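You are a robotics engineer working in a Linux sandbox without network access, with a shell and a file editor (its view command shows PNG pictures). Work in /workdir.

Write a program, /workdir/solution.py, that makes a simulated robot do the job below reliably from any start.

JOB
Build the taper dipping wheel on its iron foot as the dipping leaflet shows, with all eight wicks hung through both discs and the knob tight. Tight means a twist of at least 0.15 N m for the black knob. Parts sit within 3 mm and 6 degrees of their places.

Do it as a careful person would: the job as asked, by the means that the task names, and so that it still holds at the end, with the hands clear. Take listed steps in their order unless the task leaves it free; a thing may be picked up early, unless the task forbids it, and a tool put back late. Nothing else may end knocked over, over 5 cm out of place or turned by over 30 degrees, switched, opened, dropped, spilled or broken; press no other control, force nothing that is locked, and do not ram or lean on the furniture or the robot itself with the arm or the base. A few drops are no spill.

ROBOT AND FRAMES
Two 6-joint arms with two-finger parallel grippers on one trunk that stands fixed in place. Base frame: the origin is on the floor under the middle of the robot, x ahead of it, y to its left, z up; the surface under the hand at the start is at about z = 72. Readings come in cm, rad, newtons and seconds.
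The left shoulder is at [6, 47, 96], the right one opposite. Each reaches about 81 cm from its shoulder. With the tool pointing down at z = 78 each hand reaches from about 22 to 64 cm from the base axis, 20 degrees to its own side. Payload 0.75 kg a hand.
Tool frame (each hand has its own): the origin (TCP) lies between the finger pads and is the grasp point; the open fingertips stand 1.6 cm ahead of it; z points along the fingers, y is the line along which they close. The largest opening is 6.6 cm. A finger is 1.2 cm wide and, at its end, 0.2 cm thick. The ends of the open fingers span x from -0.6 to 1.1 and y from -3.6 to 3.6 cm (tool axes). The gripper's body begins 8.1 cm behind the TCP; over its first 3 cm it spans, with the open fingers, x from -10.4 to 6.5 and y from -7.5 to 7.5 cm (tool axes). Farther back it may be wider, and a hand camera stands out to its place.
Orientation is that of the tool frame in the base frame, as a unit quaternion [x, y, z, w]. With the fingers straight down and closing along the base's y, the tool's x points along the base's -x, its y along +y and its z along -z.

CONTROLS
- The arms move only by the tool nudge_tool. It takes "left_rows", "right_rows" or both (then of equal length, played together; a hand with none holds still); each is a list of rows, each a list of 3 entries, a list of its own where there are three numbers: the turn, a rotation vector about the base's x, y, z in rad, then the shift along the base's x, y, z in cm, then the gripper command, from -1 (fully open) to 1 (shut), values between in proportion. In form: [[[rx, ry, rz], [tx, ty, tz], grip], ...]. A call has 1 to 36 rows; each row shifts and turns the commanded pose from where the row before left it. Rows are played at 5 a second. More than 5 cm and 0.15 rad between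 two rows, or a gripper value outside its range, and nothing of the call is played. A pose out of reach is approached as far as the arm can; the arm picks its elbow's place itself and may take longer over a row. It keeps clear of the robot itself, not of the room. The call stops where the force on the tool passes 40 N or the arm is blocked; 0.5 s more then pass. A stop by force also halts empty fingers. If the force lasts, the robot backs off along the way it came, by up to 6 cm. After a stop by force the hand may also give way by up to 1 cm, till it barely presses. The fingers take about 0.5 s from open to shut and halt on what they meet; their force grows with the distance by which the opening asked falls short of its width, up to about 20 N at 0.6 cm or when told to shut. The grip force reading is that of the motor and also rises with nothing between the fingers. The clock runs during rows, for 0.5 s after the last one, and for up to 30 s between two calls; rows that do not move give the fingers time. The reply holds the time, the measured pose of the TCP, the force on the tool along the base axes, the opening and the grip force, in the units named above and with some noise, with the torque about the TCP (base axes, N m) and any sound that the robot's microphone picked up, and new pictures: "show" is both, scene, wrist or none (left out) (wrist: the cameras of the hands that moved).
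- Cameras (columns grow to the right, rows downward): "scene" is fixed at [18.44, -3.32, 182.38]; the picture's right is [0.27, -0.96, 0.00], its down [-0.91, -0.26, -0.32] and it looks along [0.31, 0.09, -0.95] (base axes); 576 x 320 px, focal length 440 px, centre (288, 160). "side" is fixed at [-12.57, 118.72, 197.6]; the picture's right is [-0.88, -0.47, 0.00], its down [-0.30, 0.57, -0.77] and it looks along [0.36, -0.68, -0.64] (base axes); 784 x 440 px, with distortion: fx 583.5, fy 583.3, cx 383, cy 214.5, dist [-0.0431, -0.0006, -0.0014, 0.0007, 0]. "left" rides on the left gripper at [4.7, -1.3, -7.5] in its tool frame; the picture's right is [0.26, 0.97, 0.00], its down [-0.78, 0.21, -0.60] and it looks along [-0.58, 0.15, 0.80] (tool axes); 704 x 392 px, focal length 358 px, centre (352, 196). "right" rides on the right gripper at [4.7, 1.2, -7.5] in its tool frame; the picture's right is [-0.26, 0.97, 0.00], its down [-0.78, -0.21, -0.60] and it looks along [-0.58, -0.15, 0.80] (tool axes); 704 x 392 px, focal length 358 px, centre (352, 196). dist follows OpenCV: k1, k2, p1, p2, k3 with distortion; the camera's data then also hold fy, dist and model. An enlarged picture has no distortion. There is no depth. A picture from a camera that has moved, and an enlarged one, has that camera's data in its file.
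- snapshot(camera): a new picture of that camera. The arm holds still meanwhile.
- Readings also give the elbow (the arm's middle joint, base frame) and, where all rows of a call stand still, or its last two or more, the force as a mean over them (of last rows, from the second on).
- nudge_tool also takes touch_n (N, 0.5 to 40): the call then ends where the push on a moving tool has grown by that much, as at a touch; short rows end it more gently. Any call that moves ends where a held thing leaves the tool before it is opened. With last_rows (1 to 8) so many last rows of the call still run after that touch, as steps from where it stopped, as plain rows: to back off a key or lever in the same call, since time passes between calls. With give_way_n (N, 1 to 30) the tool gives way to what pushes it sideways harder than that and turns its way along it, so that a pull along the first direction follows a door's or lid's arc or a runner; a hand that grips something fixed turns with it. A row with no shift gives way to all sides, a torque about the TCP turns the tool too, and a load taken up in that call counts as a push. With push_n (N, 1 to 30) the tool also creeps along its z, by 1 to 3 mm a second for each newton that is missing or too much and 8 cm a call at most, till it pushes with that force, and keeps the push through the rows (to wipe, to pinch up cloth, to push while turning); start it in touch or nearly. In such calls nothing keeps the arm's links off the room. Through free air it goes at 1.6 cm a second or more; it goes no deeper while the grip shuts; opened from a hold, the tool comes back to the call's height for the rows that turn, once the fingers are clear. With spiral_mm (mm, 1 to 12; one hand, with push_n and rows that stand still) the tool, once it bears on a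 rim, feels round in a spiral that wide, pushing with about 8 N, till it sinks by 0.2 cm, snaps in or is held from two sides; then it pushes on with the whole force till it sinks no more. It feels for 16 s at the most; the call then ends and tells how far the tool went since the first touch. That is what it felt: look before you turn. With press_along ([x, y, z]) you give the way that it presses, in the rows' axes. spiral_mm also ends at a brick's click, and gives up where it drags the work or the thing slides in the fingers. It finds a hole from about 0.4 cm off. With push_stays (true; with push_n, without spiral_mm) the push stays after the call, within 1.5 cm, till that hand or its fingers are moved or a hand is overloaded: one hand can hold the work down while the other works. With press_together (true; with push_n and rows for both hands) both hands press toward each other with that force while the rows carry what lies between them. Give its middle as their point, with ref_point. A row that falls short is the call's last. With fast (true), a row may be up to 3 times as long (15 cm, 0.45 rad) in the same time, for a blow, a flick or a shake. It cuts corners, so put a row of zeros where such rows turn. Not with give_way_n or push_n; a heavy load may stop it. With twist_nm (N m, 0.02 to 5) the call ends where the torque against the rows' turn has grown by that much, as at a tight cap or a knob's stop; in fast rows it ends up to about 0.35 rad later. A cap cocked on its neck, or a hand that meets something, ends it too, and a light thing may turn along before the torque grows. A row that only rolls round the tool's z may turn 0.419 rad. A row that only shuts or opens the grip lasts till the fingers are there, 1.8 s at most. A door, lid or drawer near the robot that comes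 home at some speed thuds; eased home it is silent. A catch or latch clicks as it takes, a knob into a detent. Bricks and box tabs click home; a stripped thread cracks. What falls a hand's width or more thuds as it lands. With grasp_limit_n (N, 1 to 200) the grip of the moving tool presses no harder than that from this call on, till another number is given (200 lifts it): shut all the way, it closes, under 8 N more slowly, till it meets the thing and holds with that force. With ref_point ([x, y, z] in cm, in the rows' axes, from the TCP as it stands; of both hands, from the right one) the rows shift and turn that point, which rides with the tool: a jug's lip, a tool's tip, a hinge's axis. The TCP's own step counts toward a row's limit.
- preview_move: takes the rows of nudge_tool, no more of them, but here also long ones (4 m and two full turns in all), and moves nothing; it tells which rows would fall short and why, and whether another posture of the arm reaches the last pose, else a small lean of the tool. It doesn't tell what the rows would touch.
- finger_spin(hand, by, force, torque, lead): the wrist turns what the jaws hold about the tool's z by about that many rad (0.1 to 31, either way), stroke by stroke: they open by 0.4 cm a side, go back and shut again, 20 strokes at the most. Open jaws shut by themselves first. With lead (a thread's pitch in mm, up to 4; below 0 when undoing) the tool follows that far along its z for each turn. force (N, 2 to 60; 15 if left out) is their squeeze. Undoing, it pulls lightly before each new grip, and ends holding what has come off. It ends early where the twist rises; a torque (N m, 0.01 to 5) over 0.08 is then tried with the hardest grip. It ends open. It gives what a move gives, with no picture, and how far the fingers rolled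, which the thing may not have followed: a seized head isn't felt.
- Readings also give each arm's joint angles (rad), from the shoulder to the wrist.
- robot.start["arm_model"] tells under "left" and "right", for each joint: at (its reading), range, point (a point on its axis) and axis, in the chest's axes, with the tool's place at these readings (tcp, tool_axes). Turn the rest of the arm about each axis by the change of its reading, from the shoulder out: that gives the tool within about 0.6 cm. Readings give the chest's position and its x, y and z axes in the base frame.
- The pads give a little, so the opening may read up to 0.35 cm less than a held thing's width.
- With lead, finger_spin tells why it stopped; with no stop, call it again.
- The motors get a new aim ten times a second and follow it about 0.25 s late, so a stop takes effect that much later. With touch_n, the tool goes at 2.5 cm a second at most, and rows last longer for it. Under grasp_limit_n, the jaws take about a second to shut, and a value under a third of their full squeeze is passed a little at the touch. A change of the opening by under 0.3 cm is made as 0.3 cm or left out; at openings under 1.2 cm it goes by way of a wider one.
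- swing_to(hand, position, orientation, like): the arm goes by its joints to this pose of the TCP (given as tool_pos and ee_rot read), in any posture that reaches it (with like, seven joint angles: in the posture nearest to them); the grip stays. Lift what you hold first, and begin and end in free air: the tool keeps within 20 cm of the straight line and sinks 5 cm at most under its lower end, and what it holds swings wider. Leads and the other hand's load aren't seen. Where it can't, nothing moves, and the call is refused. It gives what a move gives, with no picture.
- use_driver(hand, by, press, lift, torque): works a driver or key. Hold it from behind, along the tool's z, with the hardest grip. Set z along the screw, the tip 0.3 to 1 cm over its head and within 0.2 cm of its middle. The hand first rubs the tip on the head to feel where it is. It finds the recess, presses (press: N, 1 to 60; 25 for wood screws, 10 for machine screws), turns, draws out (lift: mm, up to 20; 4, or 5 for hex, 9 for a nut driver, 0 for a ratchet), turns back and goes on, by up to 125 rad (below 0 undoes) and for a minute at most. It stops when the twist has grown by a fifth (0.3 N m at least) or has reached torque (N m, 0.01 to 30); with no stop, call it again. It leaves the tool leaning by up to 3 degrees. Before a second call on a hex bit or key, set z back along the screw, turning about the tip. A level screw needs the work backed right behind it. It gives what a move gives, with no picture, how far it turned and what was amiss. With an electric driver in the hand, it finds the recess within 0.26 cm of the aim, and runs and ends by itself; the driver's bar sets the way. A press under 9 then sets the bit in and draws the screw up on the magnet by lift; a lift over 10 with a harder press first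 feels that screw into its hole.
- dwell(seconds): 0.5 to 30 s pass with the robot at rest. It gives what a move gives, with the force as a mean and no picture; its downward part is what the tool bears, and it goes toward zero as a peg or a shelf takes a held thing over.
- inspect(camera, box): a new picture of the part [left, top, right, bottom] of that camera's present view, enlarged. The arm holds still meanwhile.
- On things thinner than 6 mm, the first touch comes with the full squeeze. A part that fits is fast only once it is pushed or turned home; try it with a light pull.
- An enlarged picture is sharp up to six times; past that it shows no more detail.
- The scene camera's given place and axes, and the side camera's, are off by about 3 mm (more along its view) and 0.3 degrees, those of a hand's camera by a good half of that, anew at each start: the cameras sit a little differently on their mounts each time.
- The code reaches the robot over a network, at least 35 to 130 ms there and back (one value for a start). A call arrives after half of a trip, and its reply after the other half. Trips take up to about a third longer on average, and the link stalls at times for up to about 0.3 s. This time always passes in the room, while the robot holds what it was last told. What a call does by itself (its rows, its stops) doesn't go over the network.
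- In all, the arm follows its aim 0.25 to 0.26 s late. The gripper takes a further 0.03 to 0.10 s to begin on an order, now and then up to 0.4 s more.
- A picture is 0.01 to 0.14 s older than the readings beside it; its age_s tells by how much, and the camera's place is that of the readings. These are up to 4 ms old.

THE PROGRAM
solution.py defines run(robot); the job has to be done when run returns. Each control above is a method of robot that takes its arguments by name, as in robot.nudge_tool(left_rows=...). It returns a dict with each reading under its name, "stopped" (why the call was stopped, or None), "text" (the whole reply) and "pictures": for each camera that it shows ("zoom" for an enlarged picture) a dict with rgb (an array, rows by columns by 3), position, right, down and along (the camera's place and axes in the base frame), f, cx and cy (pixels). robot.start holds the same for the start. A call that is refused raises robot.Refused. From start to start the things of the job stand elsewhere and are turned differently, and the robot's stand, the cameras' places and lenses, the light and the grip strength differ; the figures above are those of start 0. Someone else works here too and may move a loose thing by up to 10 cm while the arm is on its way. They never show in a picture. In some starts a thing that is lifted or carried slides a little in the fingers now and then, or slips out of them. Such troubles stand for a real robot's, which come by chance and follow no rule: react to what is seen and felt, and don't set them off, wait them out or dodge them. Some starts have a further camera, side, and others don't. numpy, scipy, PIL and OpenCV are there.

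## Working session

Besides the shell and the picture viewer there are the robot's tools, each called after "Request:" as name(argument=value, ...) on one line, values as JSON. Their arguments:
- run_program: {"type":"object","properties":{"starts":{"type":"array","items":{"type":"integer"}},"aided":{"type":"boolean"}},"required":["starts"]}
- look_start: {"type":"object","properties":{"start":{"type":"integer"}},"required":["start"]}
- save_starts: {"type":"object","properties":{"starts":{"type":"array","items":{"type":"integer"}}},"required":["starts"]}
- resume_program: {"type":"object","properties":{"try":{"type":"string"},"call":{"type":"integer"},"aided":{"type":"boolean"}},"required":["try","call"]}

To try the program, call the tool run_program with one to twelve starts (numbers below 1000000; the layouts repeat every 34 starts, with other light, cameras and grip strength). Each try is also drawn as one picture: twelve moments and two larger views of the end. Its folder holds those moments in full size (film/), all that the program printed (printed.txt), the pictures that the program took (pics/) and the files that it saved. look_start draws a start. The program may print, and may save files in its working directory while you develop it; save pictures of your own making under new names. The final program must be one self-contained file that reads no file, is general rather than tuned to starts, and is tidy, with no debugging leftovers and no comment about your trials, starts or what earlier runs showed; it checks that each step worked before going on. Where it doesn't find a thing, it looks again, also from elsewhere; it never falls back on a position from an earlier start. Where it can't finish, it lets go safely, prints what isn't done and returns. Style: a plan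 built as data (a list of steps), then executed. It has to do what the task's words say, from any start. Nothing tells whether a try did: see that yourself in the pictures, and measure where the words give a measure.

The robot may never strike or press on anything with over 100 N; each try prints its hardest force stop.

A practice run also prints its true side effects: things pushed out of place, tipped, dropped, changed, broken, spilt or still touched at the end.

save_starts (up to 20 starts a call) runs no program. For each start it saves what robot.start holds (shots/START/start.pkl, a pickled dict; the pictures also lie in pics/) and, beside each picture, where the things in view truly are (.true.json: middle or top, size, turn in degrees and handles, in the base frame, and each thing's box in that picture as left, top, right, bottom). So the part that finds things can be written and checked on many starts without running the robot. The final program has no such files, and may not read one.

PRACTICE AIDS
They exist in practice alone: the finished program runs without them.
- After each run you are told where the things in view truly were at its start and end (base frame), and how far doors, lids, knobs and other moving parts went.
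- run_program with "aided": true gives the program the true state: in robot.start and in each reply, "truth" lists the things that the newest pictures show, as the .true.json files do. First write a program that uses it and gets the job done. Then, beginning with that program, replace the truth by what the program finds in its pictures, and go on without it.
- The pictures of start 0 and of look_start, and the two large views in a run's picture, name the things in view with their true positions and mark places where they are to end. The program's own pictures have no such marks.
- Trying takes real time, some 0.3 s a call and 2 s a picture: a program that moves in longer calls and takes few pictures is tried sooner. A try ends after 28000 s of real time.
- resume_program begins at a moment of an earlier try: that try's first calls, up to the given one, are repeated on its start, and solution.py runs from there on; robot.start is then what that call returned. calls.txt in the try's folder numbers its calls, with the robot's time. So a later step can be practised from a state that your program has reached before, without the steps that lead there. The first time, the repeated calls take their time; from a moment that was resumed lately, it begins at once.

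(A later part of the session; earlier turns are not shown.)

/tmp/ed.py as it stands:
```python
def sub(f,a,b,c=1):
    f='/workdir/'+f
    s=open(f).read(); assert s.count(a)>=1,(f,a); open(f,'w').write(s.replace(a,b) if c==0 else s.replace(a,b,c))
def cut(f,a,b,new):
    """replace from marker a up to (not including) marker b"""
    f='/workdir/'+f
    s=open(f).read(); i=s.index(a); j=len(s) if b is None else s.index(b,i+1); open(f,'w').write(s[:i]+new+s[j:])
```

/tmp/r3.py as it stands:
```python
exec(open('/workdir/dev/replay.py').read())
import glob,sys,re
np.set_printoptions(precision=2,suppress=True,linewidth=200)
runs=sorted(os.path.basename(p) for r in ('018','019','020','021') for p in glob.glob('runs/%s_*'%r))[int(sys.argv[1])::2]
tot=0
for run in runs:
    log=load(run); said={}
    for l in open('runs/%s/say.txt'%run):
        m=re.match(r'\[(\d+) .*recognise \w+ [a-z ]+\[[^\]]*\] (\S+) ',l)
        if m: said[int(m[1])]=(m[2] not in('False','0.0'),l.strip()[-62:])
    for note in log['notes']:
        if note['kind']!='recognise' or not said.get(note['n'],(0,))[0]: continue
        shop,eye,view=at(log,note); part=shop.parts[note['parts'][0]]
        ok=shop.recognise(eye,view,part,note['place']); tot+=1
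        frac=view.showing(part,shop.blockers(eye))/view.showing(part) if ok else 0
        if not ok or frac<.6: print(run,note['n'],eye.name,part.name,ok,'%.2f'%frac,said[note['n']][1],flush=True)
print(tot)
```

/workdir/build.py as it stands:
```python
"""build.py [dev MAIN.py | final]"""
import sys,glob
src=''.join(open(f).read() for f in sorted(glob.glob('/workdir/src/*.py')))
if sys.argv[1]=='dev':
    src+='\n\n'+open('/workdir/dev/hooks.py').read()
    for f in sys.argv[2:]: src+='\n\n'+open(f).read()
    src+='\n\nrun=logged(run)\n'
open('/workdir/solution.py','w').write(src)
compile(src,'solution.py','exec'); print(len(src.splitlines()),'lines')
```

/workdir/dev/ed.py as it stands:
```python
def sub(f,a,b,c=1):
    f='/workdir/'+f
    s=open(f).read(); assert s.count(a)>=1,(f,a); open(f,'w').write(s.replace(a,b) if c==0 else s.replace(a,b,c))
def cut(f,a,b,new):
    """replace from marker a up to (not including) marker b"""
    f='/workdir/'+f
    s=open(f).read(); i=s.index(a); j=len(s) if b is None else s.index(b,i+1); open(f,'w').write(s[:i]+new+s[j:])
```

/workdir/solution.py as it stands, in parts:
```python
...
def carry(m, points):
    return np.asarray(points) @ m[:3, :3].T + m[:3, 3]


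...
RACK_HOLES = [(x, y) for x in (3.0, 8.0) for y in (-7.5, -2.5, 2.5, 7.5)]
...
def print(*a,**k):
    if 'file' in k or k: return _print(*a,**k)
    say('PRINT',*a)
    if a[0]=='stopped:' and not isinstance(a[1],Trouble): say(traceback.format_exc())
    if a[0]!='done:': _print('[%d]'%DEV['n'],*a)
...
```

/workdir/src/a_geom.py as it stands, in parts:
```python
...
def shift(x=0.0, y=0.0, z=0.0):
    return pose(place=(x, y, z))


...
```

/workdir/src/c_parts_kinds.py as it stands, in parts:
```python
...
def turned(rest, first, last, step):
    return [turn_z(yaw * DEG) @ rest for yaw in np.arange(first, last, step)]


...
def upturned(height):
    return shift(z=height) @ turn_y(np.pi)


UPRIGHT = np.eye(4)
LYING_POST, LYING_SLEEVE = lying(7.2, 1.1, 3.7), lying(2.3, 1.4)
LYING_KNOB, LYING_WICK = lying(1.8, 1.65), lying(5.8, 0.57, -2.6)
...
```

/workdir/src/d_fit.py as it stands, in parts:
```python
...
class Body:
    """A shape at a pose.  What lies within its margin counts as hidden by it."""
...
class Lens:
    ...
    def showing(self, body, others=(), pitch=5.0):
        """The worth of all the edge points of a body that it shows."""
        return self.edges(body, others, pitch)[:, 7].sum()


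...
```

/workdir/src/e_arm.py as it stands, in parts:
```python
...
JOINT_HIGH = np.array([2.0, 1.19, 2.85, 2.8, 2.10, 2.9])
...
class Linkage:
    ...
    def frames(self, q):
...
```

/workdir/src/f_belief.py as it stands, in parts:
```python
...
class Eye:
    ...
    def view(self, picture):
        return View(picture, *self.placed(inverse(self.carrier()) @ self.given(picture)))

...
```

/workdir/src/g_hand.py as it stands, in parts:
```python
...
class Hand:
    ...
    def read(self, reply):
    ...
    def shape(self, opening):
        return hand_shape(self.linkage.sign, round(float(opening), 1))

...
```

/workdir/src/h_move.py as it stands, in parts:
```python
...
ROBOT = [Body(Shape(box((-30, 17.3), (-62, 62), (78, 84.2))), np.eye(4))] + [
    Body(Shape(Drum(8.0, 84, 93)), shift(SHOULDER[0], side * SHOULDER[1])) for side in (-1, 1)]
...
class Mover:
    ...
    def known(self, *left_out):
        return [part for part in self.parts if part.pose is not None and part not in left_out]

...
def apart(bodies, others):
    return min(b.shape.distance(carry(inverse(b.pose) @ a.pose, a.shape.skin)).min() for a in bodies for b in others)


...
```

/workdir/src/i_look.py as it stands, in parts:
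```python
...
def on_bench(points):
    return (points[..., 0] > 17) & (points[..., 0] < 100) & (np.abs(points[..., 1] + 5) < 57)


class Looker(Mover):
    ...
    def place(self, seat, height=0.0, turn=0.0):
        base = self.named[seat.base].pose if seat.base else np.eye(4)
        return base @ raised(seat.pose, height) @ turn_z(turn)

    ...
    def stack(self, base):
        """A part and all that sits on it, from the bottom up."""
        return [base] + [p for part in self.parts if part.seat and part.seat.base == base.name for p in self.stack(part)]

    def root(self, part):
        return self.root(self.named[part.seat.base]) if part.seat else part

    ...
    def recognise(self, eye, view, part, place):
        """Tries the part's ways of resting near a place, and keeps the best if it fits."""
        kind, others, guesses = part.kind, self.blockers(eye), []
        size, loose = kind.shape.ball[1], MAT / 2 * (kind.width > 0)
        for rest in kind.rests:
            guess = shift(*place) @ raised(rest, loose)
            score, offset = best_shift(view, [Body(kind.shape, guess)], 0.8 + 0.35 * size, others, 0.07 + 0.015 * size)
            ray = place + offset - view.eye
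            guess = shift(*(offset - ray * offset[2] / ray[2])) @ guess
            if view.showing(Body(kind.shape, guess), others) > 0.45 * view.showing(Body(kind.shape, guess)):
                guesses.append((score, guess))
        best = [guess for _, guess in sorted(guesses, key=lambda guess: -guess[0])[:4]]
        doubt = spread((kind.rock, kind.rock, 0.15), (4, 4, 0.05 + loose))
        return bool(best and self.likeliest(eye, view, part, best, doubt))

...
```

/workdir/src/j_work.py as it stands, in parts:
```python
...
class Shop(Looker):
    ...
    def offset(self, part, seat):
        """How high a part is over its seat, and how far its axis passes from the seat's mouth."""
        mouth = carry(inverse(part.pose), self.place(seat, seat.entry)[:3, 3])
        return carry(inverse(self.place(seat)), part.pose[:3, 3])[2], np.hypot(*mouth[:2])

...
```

```bash
cd /workdir && cat src/c_parts_kinds.py && cat src/l_job.py && cat src/m_plan.py
```

```text
# ---------------------------------------------------------------- kinds of things

# Each paint is told by its redness, blueness and lightness beside those of the table.
PAINTS = {
    "green": lambda r, b, light: (abs(r) < 0.06) & (abs(b) < 0.09) & (light > -0.6),
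    "red": lambda r, b, light: (r > 0.3) & (b + 0.3 * r > 0.15) & (light > -0.9),
    "blue": lambda r, b, light: (b - r > 0.17) & (b > 0.22),
    "white": lambda r, b, light: (b + r > 0.14) & (abs(b - r) < 0.2) & (b > 0) & (light > 0.1),
    "black": lambda r, b, light: (b + r > 0.14) & (abs(b - r) < 0.2) & (b > 0) & (light < 0.05),
    "steel": lambda r, b, light: (b + r > 0.14) & (abs(b - r) < 0.2) & (b > 0),
    "wood": lambda r, b, light: (r > 0.1) & (b < -0.06) & (b + 0.8 * r < 0.09 + 0.3 * np.maximum(light, 0)),
}


@dataclass(frozen=True, eq=False)
class Kind:
    """How a kind of thing looks, how it may rest and where it is gripped."""
    shape: Shape
    girth: float  # the radius that tells its distance in a picture
    paint: str
    area: tuple  # the least and the most of its paint that shows, in square cm
    spot: float  # the height of that paint over the floor
    rests: list  # its poses on the floor
    rock: float  # how far it may be tipped from those
    drift: np.ndarray  # how far it may be from where the last look put it
    width: float = 0.0
    ledge: float = 0.0  # the fingertips stay above this height
    square: bool = False  # it fits its seat only at quarter turns
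    flat: bool = False  # it is gripped only on its faces
    stands: list = None  # the poses in which it may be put down
    twins: list = None  # the turns after which it looks the same but for its bore
    sure: float = 0.58  # the share of its edges that tells it from other things


def turned(rest, first, last, step):
    return [turn_z(yaw * DEG) @ rest for yaw in np.arange(first, last, step)]


def lying(middle, height, slope=0.0):
    """On its side, with a point of its axis at a height over the floor."""
    return shift(z=height) @ turn_y(np.pi / 2 + slope * DEG) @ shift(z=-middle)


def upturned(height):
    return shift(z=height) @ turn_y(np.pi)


UPRIGHT = np.eye(4)
LYING_POST, LYING_SLEEVE = lying(7.2, 1.1, 3.7), lying(2.3, 1.4)
LYING_KNOB, LYING_WICK = lying(1.8, 1.65), lying(5.8, 0.57, -2.6)
HEAVY, STEADY, LIGHT = spread(0, (0.04, 0.04, 0)), spread((0, 0, 0.004), (0.04, 0.04, 0)), spread(0.025, 0.2)


def disc_kind(shape, radius, paint, area, plate, ledge):
    return Kind(shape, radius, paint, area, plate, turned(UPRIGHT, 0, 90, 7.5), 0.06, STEADY, 2 * HUB, ledge,
                square=True, stands=[UPRIGHT], twins=turned(UPRIGHT, 0, 90, 22.5))


KINDS = {
    "foot": Kind(FOOT, 7.0, "black", (90, 260), 1.4, turned(UPRIGHT, -45, 45, 7.5), 0.002, HEAVY),
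    "rack": Kind(RACK, 4.0, "wood", (130, 520), 10.0, turned(shift(-5), -30, 31, 4), 0.002, STEADY),
    "leaflet": Kind(LEAFLET, 2.0, "white", (400, 2600), 13.0, turned(shift(-7), -30, 31, 3), 0.002, STEADY),
    "post": Kind(POST, 5.0, "steel", (13, 50), 1.2, turned(LYING_POST, 0, 360, 5), 0.05, LIGHT, 1.4, 9.8,
                 square=True, flat=True, stands=turned(LYING_POST, 0, 360, 45), sure=0.7),
    "red disc": disc_kind(RED, 5.6, "red", (55, 150), 0.6, 0.85),
    "blue disc": disc_kind(BLUE, 5.6, "blue", (55, 150), 0.6, 0.9),
    "white keeper": disc_kind(WHITE, 4.6, "white", (35, 100), 0.4, 0.55),
    "sleeve": Kind(SLEEVE, 1.4, "wood", (3, 32), 2.0, turned(UPRIGHT, 0, 90, 15) + turned(LYING_SLEEVE, 0, 180, 10),
                   0.03, LIGHT, 2.8, 2.0, square=True, stands=[UPRIGHT] + turned(LYING_SLEEVE, 135, 226, 45),
                   twins=turned(UPRIGHT, 0, 90, 30) + turned(upturned(4.6), 0, 90, 30), sure=0.62),
    "knob": Kind(KNOB, 1.4, "black", (4.5, 22), 1.8, [UPRIGHT, upturned(3.0)] + turned(LYING_KNOB, 0, 360, 12),
                 0.04, LIGHT, 3.4, 1.5, stands=[UPRIGHT] + turned(LYING_KNOB, 0, 360, 45)),
    "wick": Kind(WICK, 1.5, "wood", (3, 20), 0.5, turned(LYING_WICK, 0, 360, 5), 0.04, LIGHT, 1.48, 9.25,
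                 stands=turned(LYING_WICK, 0, 360, 45), sure=0.68),
}


def new_parts():
    return [Part(name, kind) for name, kind in KINDS.items() for _ in range(8 if name == "wick" else 1)]


# ---------------------------------------------------------------- the steps, and what is done when they go wrong

ATTEMPTS = 8
LOOSE = ("foot", "rack", "red disc", "blue disc", "white keeper", "sleeve", "knob")


class Builder(Screwer):
    """Works through the plan."""

    def survey(self):
        """Finds the things, and learns the arms' errors from looking at them."""
        for hand in self.hands:
            self.gauge_fingers(hand, hand.eye.view(self.robot.start["pictures"][hand.side]))
        for hand in self.hands:
            self.park(hand)
        view = self.picture(self.scene)
        self.spot(self.scene, view, self.named["leaflet"])
        for name in LOOSE:
            if not self.spot(self.scene, view, self.named[name]):
                self.find(self.named[name])
            if name == "rack":
                for part, seat in zip([p for p in self.parts if p.name in ("post", "wick")], RACK_SEATS):
                    part.home = seat
                    self.sit(part, seat)
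        for hand in self.hands:
            if self.watch(hand, self.named["foot"].middle, [self.named["foot"]], distance=36, elevations=(55, 45, 65)):
                self.look(hand.eye, [self.named["foot"]])
                self.study(hand.eye, self.picture(hand.eye), [p for p in self.known() if p.name != "wick"])
        for part in map(self.named.get, LOOSE[1:]):
            if not self.sees(part):
                self.find(part)

    def direct(self, part, seat):
        """The way that takes a part to its seat with one grip.  The bore of a lying sleeve is not known well enough."""
        if part.kind.twins and not part.holder and tilt_of(part.pose) > 0.5:
            return None
        return self.choose(part, seat)

    def stand(self, part, seat=None):
        """A bare place on the table, with the way to it, from which the part can go on to a seat."""
        handy = np.array([36, np.clip(part.middle[1], -20, 12), TABLE])
        spots, leans = [], [0.0] if part.holder else self.open_leans(part)
        for spot in sorted(self.bare_spots(part.shape.ball[1]), key=lambda spot: np.linalg.norm(spot - handy)):
            if len(spots) < 4 and all(np.linalg.norm(spot - other) > 6 for other in spots):
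                spots.append(spot)
        for rest, spot in itertools.product(part.kind.stands, spots):
            stand, now = Seat(None, shift(*spot) @ rest, 0.0, LIFT), (part.pose, part.holder)
            part.pose, part.holder = stand.pose, None
            onward = apart([part], self.known(part)) > 1.5 and (seat is None or self.choose(part, seat))
            part.pose, part.holder = now
            way = onward and self.choose(part, stand, leans)
            if way:
                return stand, way
        return None, None

    def set_down(self, part, stand, way):
        self.travel(way.hand, way.hand.aim(self.place(stand, stand.hover, way.turn) @ inverse(part.grip)))
        self.slide(part, stand, way, stand.hover, 0.05)
        self.let_go(way.hand, part)

    def restage(self, part, seat):
        """Puts a part down where it can be gripped better."""
        stand, way = self.stand(part, seat)
        if not way:
            raise Trouble(f"no grip takes the {part.name} to its seat")
        if not part.holder:
            self.take(part, way)
        self.set_down(part, stand, way)
        self.find(part, part.middle)

    def fetch(self, part, seat, afresh):
        """Gets a part into a hand that can put it on its seat."""
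        for turn in range(4):
            if part.kind.twins and not part.holder:
                self.tell_bore(part)
            way = None if afresh and not turn else self.direct(part, seat)
            if way:
                if not part.holder:
                    self.take(part, way)
                return way
            self.restage(part, seat)
        raise Trouble(f"no grip takes the {part.name} to its seat")

    def withdraw(self, hand):
        if hand.load:
            if self.clearance(hand, hand.q, hand.opening, load=(hand.load, hand.load.grip)) < 0:
                self.move(hand, hand.line(raised(hand.tool, hand.load.lift)), 0.3)
        elif self.clearance(hand, hand.q, OPEN) < 0.3:
            self.jaws(hand, min(hand.opening + RELEASE, OPEN))
            self.move(hand, hand.line(backed(hand.tool, STANDOFF)), 0.4, OPEN)
        else:
            self.jaws(hand, OPEN)

    def lodged(self, part, seat):
        """Looks whether a part is in a seat, or stuck on its way in."""
        base = self.named[seat.base]
        guesses = [self.place(seat, height) for height in np.arange(0, seat.entry + 0.5, 0.6)]
        for hand in self.free_hands(base.middle):
            self.sit(part, seat)
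            if self.watch(hand, part.middle, [part], distance=30, elevations=(40, 30, 50)):
                view = self.picture(hand.eye, np.vstack([carry(guess, part.shape.corners) for guess in guesses]), 2.0)
                part.pose = part.seat = None
                self.study(hand.eye, view, self.stack(self.root(base)))
                self.sit(part, seat)
                self.belief.loosen(part, spread((0, 0, 0.1), 0))
                seated = self.trial(hand.eye, view, [part], 0.45)
                merit = self.likeliest(hand.eye, view, part, guesses, spread(0.05, 0.5), 1.2)
                if not seat.thread and seated.merit > max(merit - 0.06, 0.6):
                    self.sit(part, seat, seated.lesson[2][8])
                    return True
                if merit:
                    height, aside = self.offset(part, seat)
                    part.lift = max(seat.hover - height, LIFT)
                    if height < (seat.entry - 0.7 if seat is part.home else seat.thread + 0.3) and aside < 0.6:
                        self.sit(part, seat, yaw_of(inverse(self.place(seat)) @ part.pose), np.clip(height, 0, seat.thread))
                    return True
        part.pose = part.seat = None
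        return False

    def relocate(self, base):
        """Makes sure where a stack stands.  One that shows nowhere else stays where it is believed to be."""
        if not self.sees(*self.stack(base)):
            before = base.pose, self.belief.cov.copy()
            try:
                self.find(base, base.middle)
            except Trouble:
                base.pose, self.belief.cov = before
            self.shake(base)

    def recover(self, part, seat):
        """Clears the hands, and finds out anew where the part and the stacks are."""
        last, hand = part.middle if part.pose is not None else None, part.holder
        if hand and hand.opening < part.kind.width - 0.7:
            part.holder = hand.load = part.pose = None
        for hand in self.hands:
            self.withdraw(hand)
        self.relocate(self.named["foot"])
        if part.holder:
            return
        if part.home:
            self.relocate(self.named["rack"])
        near = [s for s in (seat, part.home) if s and last is not None and np.hypot(*(self.place(s)[:3, 3] - last)[:2]) < 11]
        if not any(self.lodged(part, s) for s in near):
            self.find(part, last)

    def mount(self, part, seat, afresh):
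        way = self.fetch(part, seat, afresh)
        if seat.thread:
            way = self.sweep(part, seat, way)
        self.insert(part, seat, way)
        if way.notches:
            self.wind(seat, way, [])
        self.let_go(way.hand, part)
        self.confirm(part, seat, way, seat.thread)

    def fit(self, name, seat):
        """Puts one part on its seat.  After a mishap it finds out how things stand, and goes on from there."""
        part = next(p for p in self.parts if p.name == name and self.root(p).name != "foot")
        for attempt in range(ATTEMPTS):
            self.daring = min(0.1 * attempt, 0.5)
            try:
                if attempt:
                    self.recover(part, seat)
                if part.seat is not seat:
                    self.mount(part, seat, afresh=part.holder and attempt % 2 == 0)
                if seat.thread:
                    self.tighten(part, seat)
                return
            except (Trouble, np.linalg.LinAlgError) as trouble:
                print(f"{name}: {trouble}")
        raise Trouble(f"the {name} could not be fitted")

    def review(self):
        """Looks at the wheel from several sides, till each outer part that is not hidden has shown in its place."""
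        wheel, azimuths, due, seen = self.stack(self.named["foot"]), [], set(), set()
        outer = [part for part in wheel if part.name not in ("post", "sleeve")]
        for hand in self.free_hands(wheel[0].middle) * 3:
            wanted = outer if len(azimuths) < 2 else [part for part in outer if part in due - seen]
            if wanted and self.watch(hand, wheel[1].middle, wanted, distance=30, elevations=(22, 30, 40), avoid=azimuths):
                azimuths.append(hand.eye.azimuth)
                self.shake(wheel[0])
                view = self.picture(hand.eye, np.vstack([carry(part.pose, part.shape.corners) for part in wheel]), 1.5)
                due.update(self.exposed(hand.eye, view, outer))
                seen.update(self.study(hand.eye, view, wheel))
        if due - seen:
            raise Trouble("not seen in place: " + ", ".join(part.name for part in due - seen))

    def retire(self):
        """Puts down what a hand still holds, and takes both hands away."""
        for hand in sorted(self.hands, key=lambda hand: hand.load is None):
            try:
                self.withdraw(hand)
                if hand.load:
                    stand, way = self.stand(hand.load)
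                    if way:
                        self.set_down(hand.load, stand, way)
                if hand.load:
                    sunk = raised(hand.tool, TABLE - carry(hand.load.pose, hand.load.shape.skin)[:, 2].min())
                    self.play(hand, hand.paced(hand.line(sunk), 0.3), free=False, touch_n=6)
                    self.let_go(hand, hand.load)
                self.park(hand)
            except Trouble as trouble:
                print(f"{hand.side} hand: {trouble}")


# ---------------------------------------------------------------- the plan

def on_post(height, radius):
    return Seat("post", shift(z=height), POST_SHOULDER - height, POST_TOP - height + 1.0 + 0.35 * radius,
                spread((0.006, 0.006, 0.025), 0.03))


def in_hole(eighth):
    angle = eighth * np.pi / 4
    return Seat("blue disc", shift(HOLE_CIRCLE * np.cos(angle), HOLE_CIRCLE * np.sin(angle), 0.6 - WICK_SHANK),
                WICK_SHANK, WICK_SHANK + 1.3, spread(0.015, (0.12, 0.12, 0.03)), 0.35, (0.1, 0.8, 1.6))


RACK_SEATS = [Seat("rack", shift(*RACK_POST, MAT + 0.05), 2.0, 6.0, spread((0.012, 0.012, 0.025), 0.04))] + [
    Seat("rack", shift(*hole, RACK_TOP - WICK_SHANK), WICK_SHANK, 11.0, spread(0.01, (0.12, 0.12, 0.04))) for hole in RACK_HOLES]

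POST_SEAT = Seat("foot", shift(z=1.5), 1.95, 6.0, spread((0.012, 0.012, 0.025), 0.03))
KNOB_SEAT = Seat("post", shift(z=13.5), 1.0, 2.6, spread((0.01, 0.01, 0.1), (0.04, 0.04, 0.15)), drops=(0.55,), thread=0.55)

# Each step has its words, its action and that action's arguments.
PLAN = [
    ("find the parts", Builder.survey),
    ("stand the post in the foot", Builder.fit, "post", POST_SEAT),
    ("slide the red disc onto the post", Builder.fit, "red disc", on_post(3.0, 5.6)),
    ("slide the sleeve onto the post", Builder.fit, "sleeve", on_post(5.0, 1.4)),
    ("slide the blue disc onto the post", Builder.fit, "blue disc", on_post(9.6, 5.6)),
    *[(f"hang wick {count} through both discs", Builder.fit, "wick", in_hole(eighth))
      for count, eighth in enumerate((0, 4, 2, 6, 1, 5, 3, 7), 1)],
    ("slide the white keeper onto the post", Builder.fit, "white keeper", on_post(11.8, 4.6)),
    ("screw the knob on tight", Builder.fit, "knob", KNOB_SEAT),
    ("turn the wheel square with its foot", Builder.square_up, "knob", KNOB_SEAT),
    ("check the whole wheel", Builder.review),
]


def run(robot):
    builder, to_do = Builder(robot, new_parts()), list(PLAN)
    try:
        while to_do:
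            words, action, *arguments = to_do[0]
            action(builder, *arguments)
            print("done:", words)
            to_do.pop(0)
    except Exception as trouble:
        print("stopped:", trouble)
    builder.retire()
    for words, *_ in to_do:
        print("not done:", words)
```

```bash
cd /workdir && cat > /tmp/e1.py <<'EOF'
exec(open('/workdir/dev/ed.py').read())
sub('src/i_look.py','''            guess = shift(*(offset - ray * offset[2] / ray[2])) @ guess
            if view.showing(Body(kind.shape, guess), others) > 0.45 * view.showing(Body(kind.shape, guess)):
                guesses.append((score, guess))
        best = [guess for _, guess in sorted(guesses, key=lambda guess: -guess[0])[:4]]
''','''            guess = Body(kind.shape, shift(*(offset - ray * offset[2] / ray[2])) @ guess)
            if view.showing(guess, others) >= kind.bared * view.showing(guess):
                guesses.append((score, guess))
        best = [guess.pose for _, guess in sorted(guesses, key=lambda guess: -guess[0])[:4]
                if apart([guess], self.known(part) + ROBOT) > -1.5]
''')
sub('src/c_parts_kinds.py','''    sure: float = 0.58  # the share of its edges that tells it from other things
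''','''    sure: float = 0.58  # the share of its edges that tells it from other things
    bared: float = 0.0  # the share of it that has to be in view for that
''')
sub('src/c_parts_kinds.py','''turned(upturned(4.6), 0, 90, 30), sure=0.62),''','''turned(upturned(4.6), 0, 90, 30), sure=0.62, bared=0.65),''')
sub('src/c_parts_kinds.py','''stands=[UPRIGHT] + turned(LYING_KNOB, 0, 360, 45)),''','''stands=[UPRIGHT] + turned(LYING_KNOB, 0, 360, 45), bared=0.6),''')
sub('src/c_parts_kinds.py','''stands=turned(LYING_POST, 0, 360, 45), sure=0.7),''','''stands=turned(LYING_POST, 0, 360, 45), sure=0.7, bared=0.6),''')
sub('src/c_parts_kinds.py','''stands=turned(LYING_WICK, 0, 360, 45), sure=0.68),''','''stands=turned(LYING_WICK, 0, 360, 45), sure=0.68, bared=0.5),''')
EOF
python3 /tmp/e1.py && python3 build.py dev && nproc && (timeout 560 python3 /tmp/r3.py 0 > /tmp/r3_0.txt 2>&1 & timeout 560 python3 /tmp/r3.py 1 > /tmp/r3_1.txt 2>&1; wait; cat /tmp/r3_0.txt /tmp/r3_1.txt)
```

```text
2309 lines
2
019_start1 20 scene sleeve False 0.00 .90/1', '0.00/0'] err [ 2.74 85.1  -1.2 ] yaw 17.0 tilt 90.0/0
019_start4 103 right sleeve False 0.00 6/4', '0.12/0'] err [24.29 49.04 72.28] yaw -26.1 tilt 90.3/90
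019_start4 710 right sleeve False 0.00 0', '0.59/8'] err [-11.87 102.7   72.32] yaw -8.9 tilt 94.7/90
019_start8 5 scene rack True 0.41 0.39/2', '0.35/2'] err [ 0.16 -0.06  0.01] yaw -0.3 tilt 0.1/0
019_start8 316 right wick False 0.00 .60/0', '0.58/0'] err [-0.82 -3.28 -0.31] yaw 8.8 tilt 88.5/87
019_start8 419 right wick False 0.00 .26/0', '0.61/0'] err [-0.81 -3.29 -0.33] yaw 9.8 tilt 88.4/87
019_start8 625 right wick False 0.00 .60/1', '0.23/0'] err [-0.67 -3.04 -0.52] yaw 7.2 tilt 88.7/87
019_start8 836 right wick False 0.00 .30/0', '0.31/0'] err [-0.76 -3.2  -0.38] yaw 9.8 tilt 88.3/87
020_start48 10 scene sleeve False 0.00 .30/2', '0.27/1'] err [-2.6  76.3  -1.59] yaw 10.9 tilt 99.9/0
020_start6 214 left post True 0.57 79/1', '0.49/0'] err [37.8  -1.26 -0.44] yaw -6.5 tilt 93.8/92
021_start11 8 scene blue disc True 0.51 '0.59/1', '0.59/1'] err [ 0.35  0.61 -0.59] yaw 0.5 tilt 1.5/0
165
019_start6 59 left post False 0.00 /0', '0.40/0'] err [-15.1  -19.2   -8.39] yaw 14.6 tilt 92.6/0
019_start6 71 left post False 0.00 /1', '0.47/0'] err [-15.43 -22.83  -8.75] yaw -4.4 tilt 95.0/0
019_start6 81 left post False 0.00 0/2', '0.65/0'] err [ 33.55 -43.42  -8.46] yaw 6.3 tilt 93.2/0
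019_start6 112 left post False 0.00 5', '0.52/6'] err [-14.98 -34.28  -8.55] yaw -22.2 tilt 93.8/0
019_start6 119 right post False 0.00 /1', '0.59/0'] err [ 33.62 -35.1   -8.53] yaw -8.2 tilt 94.0/0
019_start6 132 left post False 0.00 /1', '0.21/0'] err [-15.4  -22.72  -8.69] yaw -4.7 tilt 94.7/0
019_start6 144 left post False 0.00 /2', '0.61/3'] err [-15.34 -19.46  -9.19] yaw 16.1 tilt 97.4/0
019_start6 163 left post False 0.00 /1', '0.46/0'] err [-15.32 -23.1   -8.6 ] yaw -4.4 tilt 94.2/0
019_start6 175 left post False 0.00 /3', '0.49/2'] err [-15.23 -19.3   -9.14] yaw 15.7 tilt 97.2/0
019_start6 194 left post False 0.00 /0', '0.57/1'] err [-15.34 -23.67  -8.7 ] yaw -4.6 tilt 94.9/0
019_start6 206 left post False 0.00 /0', '0.51/2'] err [-15.   -19.16  -8.22] yaw 14.6 tilt 91.9/0
019_start6 214 left post False 0.00 /0', '0.66/3'] err [ 33.78 -43.94  -8.4 ] yaw 16.3 tilt 92.8/0
019_start6 221 right post False 0.00 /0', '0.35/1'] err [ 34.12 -34.74  -8.62] yaw 17.3 tilt 94.0/0
019_start6 235 left post False 0.00 2', '0.58/1'] err [ 34.1  -14.87  -8.54] yaw -12.7 tilt 93.9/0
019_start6 287 left post False 0.00 /0', '0.56/0'] err [ 48.17 -63.62  -8.43] yaw 42.3 tilt 93.3/0
019_start6 319 left post False 0.00 0/2', '0.60/0'] err [ 33.63 -43.9   -8.47] yaw 6.5 tilt 93.2/0
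019_start6 334 left post False 0.00 /0', '0.59/4'] err [-15.28 -19.41  -9.21] yaw 16.0 tilt 97.3/0
019_start6 353 left post False 0.00 /1', '0.48/0'] err [-15.38 -22.51  -8.62] yaw -4.2 tilt 94.4/0
019_start6 360 right post False 0.00 9/1', '0.32/1'] err [-18.31 -44.44  -8.67] yaw 9.8 tilt 94.8/0
019_start6 370 left post False 0.00 /0', '0.41/0'] err [-15.04 -20.56  -8.26] yaw 14.8 tilt 92.5/0
019_start6 384 right post False 0.00 /3', '0.33/1'] err [ 33.95 -34.98  -8.49] yaw 17.0 tilt 93.4/0
019_start6 411 left post False 0.00 6', '0.36/0'] err [-15.07 -34.26  -8.58] yaw -22.3 tilt 94.3/0
019_start6 418 right post False 0.00 2/2', '0.55/0'] err [ 33.57 -35.04  -8.55] yaw 7.2 tilt 93.8/0
019_start6 429 left post False 0.00 /2', '0.62/3'] err [-15.25 -21.17  -8.62] yaw 15.6 tilt 94.3/0
019_start6 444 right post False 0.00 9/1', '0.49/1'] err [-18.45 -44.45  -8.59] yaw 9.8 tilt 94.2/0
019_start6 482 left post False 0.00 /0', '0.02/0'] err [ 48.84 -64.25  -8.34] yaw 41.3 tilt 92.8/0
020_start47 8 scene blue disc True 0.41 .52/3', '0.35/3'] err [-2.03  0.06 -0.19] yaw -44.6 tilt 4.2/5
020_start8 5 scene rack True 0.41 0.85/3', '0.41/0'] err [ 0.19 -0.08  0.  ] yaw -0.3 tilt 0.1/0
021_start13 22 scene sleeve False 0.00 .89/1', '0.00/1'] err [ 3.7  67.04 -1.12] yaw -9.9 tilt 87.9/0
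021_start19 10 scene sleeve False 0.00 73/0', '0.74/0'] err [-6.61 75.01 -1.2 ] yaw -20.2 tilt 89.9/0
021_start47 8 scene blue disc True 0.39 0.46/11', '0.33/4'] err [-2.02  0.04 -0.24] yaw 0.4 tilt 4.0/5
189
```

```bash
cd /workdir && python3 build.py final && awk 'length>120 {print FILENAME":"FNR": "length}' src/*.py; python3 -m pyflakes solution.py 2>&1 | head; grep -n "open(\|pickle\|truth\|import " solution.py
```

```text
2123 lines
src/b_shape.py:46: 125
src/e_arm.py:36: 123
src/g_hand.py:77: 121
src/h_move.py:143: 122
src/h_move.py:155: 129
src/i_look.py:42: 121
src/i_look.py:196: 122
src/i_look.py:202: 127
src/i_look.py:281: 132
src/j_work.py:102: 127
src/l_job.py:117: 124
src/l_job.py:144: 125
src/l_job.py:181: 122
src/m_plan.py:17: 129
src/m_plan.py:20: 124
python3.13: No module named pyflakes
2:import functools
3:import itertools
4:from dataclasses import dataclass, replace
6:import cv2
7:import numpy as np
8:from scipy.linalg import block_diag
9:from scipy.spatial import ConvexHull
10:from scipy.spatial.transform import Rotation
```

```bash
cd /workdir && awk 'length>120 {print FILENAME":"FNR":"$0}' src/*.py
```

```text
src/b_shape.py:46:        angles = np.linspace(0, 2 * np.pi, max(6, int(2 * np.pi * self.radius / min(step, self.radius / 2))), endpoint=False)
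src/e_arm.py:36:        axes = frames[np.arange(6), :3, [2, 1, 1, 2, 1, 2]] * np.array([self.sign, 1, 1, self.sign, 1, self.sign])[:, None]
src/g_hand.py:77:        self.reading = pose(Rotation.from_quat(reply[self.side + "_ee_rot"]).as_matrix(), reply[self.side + "_tool_pos"])
src/h_move.py:143:        ends = [(hand.tool_at(q)[:3, 3], self.clearance(hand, q, hand.opening, load=load) - 0.15) for q in (hand.q, goal)]
src/h_move.py:155:            way = np.clip(way, np.minimum(JOINT_LOW, np.minimum(hand.q, goal)), np.maximum(JOINT_HIGH, np.maximum(hand.q, goal)))
src/i_look.py:42:        return [base] + [p for part in self.parts if part.seat and part.seat.base == base.name for p in self.stack(part)]
src/i_look.py:196:        for contour in cv2.findContours(cv2.dilate(mask, np.ones((2, 2))), cv2.RETR_EXTERNAL, cv2.CHAIN_APPROX_SIMPLE)[0]:
src/i_look.py:202:                if top is not None and on_bench(place) and cv2.pointPolygonTest(top, place[:2], True) > -0.3 * kind.girth ** 2:
src/i_look.py:281:                if {part, *stand_ins} & set(self.look(hand.eye, self.stack(self.root(part)), carry(part.pose, part.shape.corners))):
src/j_work.py:102:            options += [(cost + 1.5 * leaving[heading] + 0.3 * drop + 0.4 * (lean - 0.6) ** 2, hand, lean, spin, heading, drop)
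src/l_job.py:117:                        self.sit(part, seat, yaw_of(inverse(self.place(seat)) @ part.pose), np.clip(height, 0, seat.thread))
src/l_job.py:144:        near = [s for s in (seat, part.home) if s and last is not None and np.hypot(*(self.place(s)[:3, 3] - last)[:2]) < 11]
src/l_job.py:181:            if wanted and self.watch(hand, wheel[1].middle, wanted, distance=30, elevations=(22, 30, 40), avoid=azimuths):
src/m_plan.py:17:    Seat("rack", shift(*hole, RACK_TOP - WICK_SHANK), WICK_SHANK, 11.0, spread(0.01, (0.12, 0.12, 0.04))) for hole in RACK_HOLES]
src/m_plan.py:20:KNOB_SEAT = Seat("post", shift(z=13.5), 1.0, 2.6, spread((0.01, 0.01, 0.1), (0.04, 0.04, 0.15)), drops=(0.55,), thread=0.55)
```

```bash
cd /workdir && cp solution.py /tmp/before.py && cat > /tmp/e2.py <<'EOF'
exec(open('/workdir/dev/ed.py').read())
sub('src/b_shape.py','''min(step, self.radius / 2))), endpoint=False)''','''min(step, self.radius / 2))),
                             endpoint=False)''')
sub('src/e_arm.py','''        axes = frames[np.arange(6), :3, [2, 1, 1, 2, 1, 2]] * np.array([self.sign, 1, 1, self.sign, 1, self.sign])[:, None]''',
'''        axes = (frames[np.arange(6), :3, [2, 1, 1, 2, 1, 2]]
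                * np.array([self.sign, 1, 1, self.sign, 1, self.sign])[:, None])''')
sub('src/g_hand.py','''.as_matrix(), reply[self.side + "_tool_pos"])''','''.as_matrix(),
                            reply[self.side + "_tool_pos"])''')
sub('src/h_move.py','''load=load) - 0.15) for q in (hand.q, goal)]''','''load=load) - 0.15)
                for q in (hand.q, goal)]''')
sub('src/h_move.py','''np.minimum(hand.q, goal)), np.maximum(JOINT_HIGH''','''np.minimum(hand.q, goal)),
                          np.maximum(JOINT_HIGH''')
sub('src/i_look.py','''part.seat.base == base.name for p in self.stack(part)]''','''part.seat.base == base.name
                         for p in self.stack(part)]''')
sub('src/i_look.py','''        for contour in cv2.findContours(cv2.dilate(mask, np.ones((2, 2))), cv2.RETR_EXTERNAL, cv2.CHAIN_APPROX_SIMPLE)[0]:''',
'''        for contour in cv2.findContours(cv2.dilate(mask, np.ones((2, 2))), cv2.RETR_EXTERNAL,
                                        cv2.CHAIN_APPROX_SIMPLE)[0]:''')
sub('src/i_look.py','''                if top is not None and on_bench(place) and cv2.pointPolygonTest(top, place[:2], True) > -0.3 * kind.girth ** 2:''',
'''                if (top is not None and on_bench(place)
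                        and cv2.pointPolygonTest(top, place[:2], True) > -0.3 * kind.girth ** 2):''')
sub('src/i_look.py','''self.stack(self.root(part)), carry(part.pose, part.shape.corners))):
                    return True''','''self.stack(self.root(part)),
                                                      carry(part.pose, part.shape.corners))):
                    return True''')
sub('src/j_work.py','''0.4 * (lean - 0.6) ** 2, hand, lean, spin, heading, drop)''','''0.4 * (lean - 0.6) ** 2,
                         hand, lean, spin, heading, drop)''')
sub('src/l_job.py','''@ part.pose), np.clip(height, 0, seat.thread))''','''@ part.pose),
                                 np.clip(height, 0, seat.thread))''')
sub('src/l_job.py','''for s in (seat, part.home) if s and last''','''for s in (seat, part.home)
                if s and last''')
sub('src/l_job.py','''wanted, distance=30, elevations=(22, 30, 40), avoid=azimuths):''','''wanted, distance=30, elevations=(22, 30, 40),
                                     avoid=azimuths):''')
sub('src/m_plan.py','''0.04))) for hole in RACK_HOLES]''','''0.04)))
    for hole in RACK_HOLES]''')
sub('src/m_plan.py','''(0.04, 0.04, 0.15)), drops=(0.55,), thread=0.55)''','''(0.04, 0.04, 0.15)),
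                 drops=(0.55,), thread=0.55)''')
EOF
python3 /tmp/e2.py && python3 build.py final && python3 - <<'EOF'
import ast
a=ast.dump(ast.parse(open('/tmp/before.py').read())); b=ast.dump(ast.parse(open('/workdir/solution.py').read()))
print(a==b)
src=open('/workdir/solution.py').read()
tree=ast.parse(src)
import collections,re
names=collections.Counter(re.findall(r'[A-Za-z_]\w*',src))
for n in ast.walk(tree):
    if isinstance(n,(ast.FunctionDef,ast.ClassDef)) and names[n.name]<2: print('unused',n.name)
for n in tree.body:
    if isinstance(n,ast.Assign):
        for t in ast.walk(n.targets[0]):
            if isinstance(t,ast.Name) and names[t.id]<2: print('unused const',t.id)
print(max(map(len,src.splitlines())))
EOF
mkdir -p bak/s6 && cp src/* bak/s6/ && cp solution.py bak/final_022.py && head -30 solution.py
```

```text
2138 lines
True
unused run
unused const WICK_LENGTH
120
"""Builds the taper dipping wheel with two camera-guided arms.  Units: cm, rad, N."""
import functools
import itertools
from dataclasses import dataclass, replace

import cv2
import numpy as np
from scipy.linalg import block_diag
from scipy.spatial import ConvexHull
from scipy.spatial.transform import Rotation

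DEG = np.pi / 180
UP = np.array([0.0, 0.0, 1.0])


# ---------------------------------------------------------------- rigid motions

def pose(rotation=None, place=None):
    m = np.eye(4)
    if rotation is not None:
        m[:3, :3] = rotation
    if place is not None:
        m[:3, 3] = place
    return m


def shift(x=0.0, y=0.0, z=0.0):
    return pose(place=(x, y, z))
```

```bash
cd /workdir && grep -n "WICK_LENGTH" src/*.py dev/*.py | head; cat dev/mock.py | head -40
```

```text
src/c_parts.py:10:WICK_SHANK, WICK_LENGTH, WICK_HEAD = 9.0, 10.5, 0.74
"""kinematic mock: planning only.  python3 dev/mock.py START [variant]"""
exec(open('/workdir/dev/replay.py').read())
import time,traceback,json
def layout(start):
    T={}
    for f in sorted(glob.glob('/workdir/shots/%d/pics/*.true.json'%start)):
        d=json.load(open(f)); d=d['things'] if isinstance(d,dict) and 'things' in d else d
        for t in d:
            if t['name'] in TN or 'leaflet' in t['name']: T[TN.get(t['name'],'leaflet')]=t
    return T
class MockRobot:
    def __init__(s,start):
        s.start=pickle.load(open('/workdir/shots/%d/start.pkl'%start,'rb')); s.r={k:v for k,v in s.start.items() if k.startswith(('left','right'))}; s.n=0; s.rows=0
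class Mock(Builder):
    def play(s,hand,path,grips=None,free=True,**k):
        grips=[hand.grip]*len(path) if grips is None else grips; hand.grip=grips[-1]; s.robot.n+=1; s.robot.rows+=len(path)
        for q in path:
            if not within_range(q,0.06): s.out.append('RANGE%s'%q.round(2)); break
        if len(path)>1 and np.abs(np.diff(path,axis=0)).max()>.35: s.out.append('JUMP')
        gap=min(apart(hand.bodies(q)[:2],s.other(hand).bodies()) for q in path[::2])
        if gap<1.5: s.out.append('ARMS%.1f'%gap)
        hand.q=np.array(path[-1]); hand.opening=(1-hand.grip)*OPEN/2 if hand.grip<.99 else s.target.kind.width-.12; hand.reading=hand.linkage.tool(hand.q); hand.correct(np.zeros(12))
    def picture(s,eye,*a,**k): s.robot.n+=1; return eye.lens()
    def study(s,eye,view,parts):
        others=s.blockers(eye); return [p for p in parts if view.edges(p,others)[:,7].sum()*4>15]
    def doubt(s,*a): return 0
    def likeliest(s,*a): return False
    def track(s,*a): pass
    def tell_bore(s,*a): pass
    def gone(s,*a): return False
    def wind(s,seat,way,tq):
        hand,n=way.hand,way.notches; s.out.append('wind%s%.0f/%d'%(hand.side[0],180-tilt_of(hand.tool)/DEG,n))
        hand.roll_torque=0; Builder.wind(s,seat,way,tq); return len(tq)>n
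    def bare_spots(s,r):
        f=s.named['foot'].pose[:3,3]; return np.array([[x,y,72.] for x in np.arange(20+r,80,2.) for y in np.arange(f[1]-10+r,f[1]+19-r,2.) if np.hypot(x-f[0],y-f[1])>8+r])
    def find(s,part,last=None): s.out.append('staged')
    def recover(s,*a): raise RuntimeError('recover')
    def take(s,part,way):
        s.out.append('%s%.0f'%(way.hand.side[0],180-tilt_of(way.grasp)/DEG)+('d%.1f'%way.drop if way.drop>.2 else '')); Builder.take(s,part,way)
    def pinch(s,hand,part): s.target=part; Builder.pinch(s,hand,part)
```

```bash
cd /workdir && sed -i 's/^WICK_SHANK, WICK_LENGTH, WICK_HEAD = 9.0, 10.5, 0.74/WICK_SHANK, WICK_HEAD = 9.0, 0.74/' src/c_parts.py && python3 build.py dev >/dev/null && (timeout 400 python3 dev/mock.py 5 2>&1 | tail -8); python3 build.py final && cp src/* bak/s6/ && cp solution.py bak/final_022.py && tail -15 solution.py
```

```text
 5 |po l10 |re r28 |sl r10 |bl r10 |wi l20 |wi l20 |wi l20 |wi l10 |wi l28 |wi l20 |wi l20 |wi l20 |wh r10 |kn l20d0.6 windl20/8 windr10/8 windr10/8 |kn |rev calls 333 parks 11 rows 2294 cpu 71
2138 lines


def run(robot):
    builder, to_do = Builder(robot, new_parts()), list(PLAN)
    try:
        while to_do:
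            words, action, *arguments = to_do[0]
            action(builder, *arguments)
            print("done:", words)
            to_do.pop(0)
    except Exception as trouble:
        print("stopped:", trouble)
    builder.retire()
    for words, *_ in to_do:
        print("not done:", words)
```

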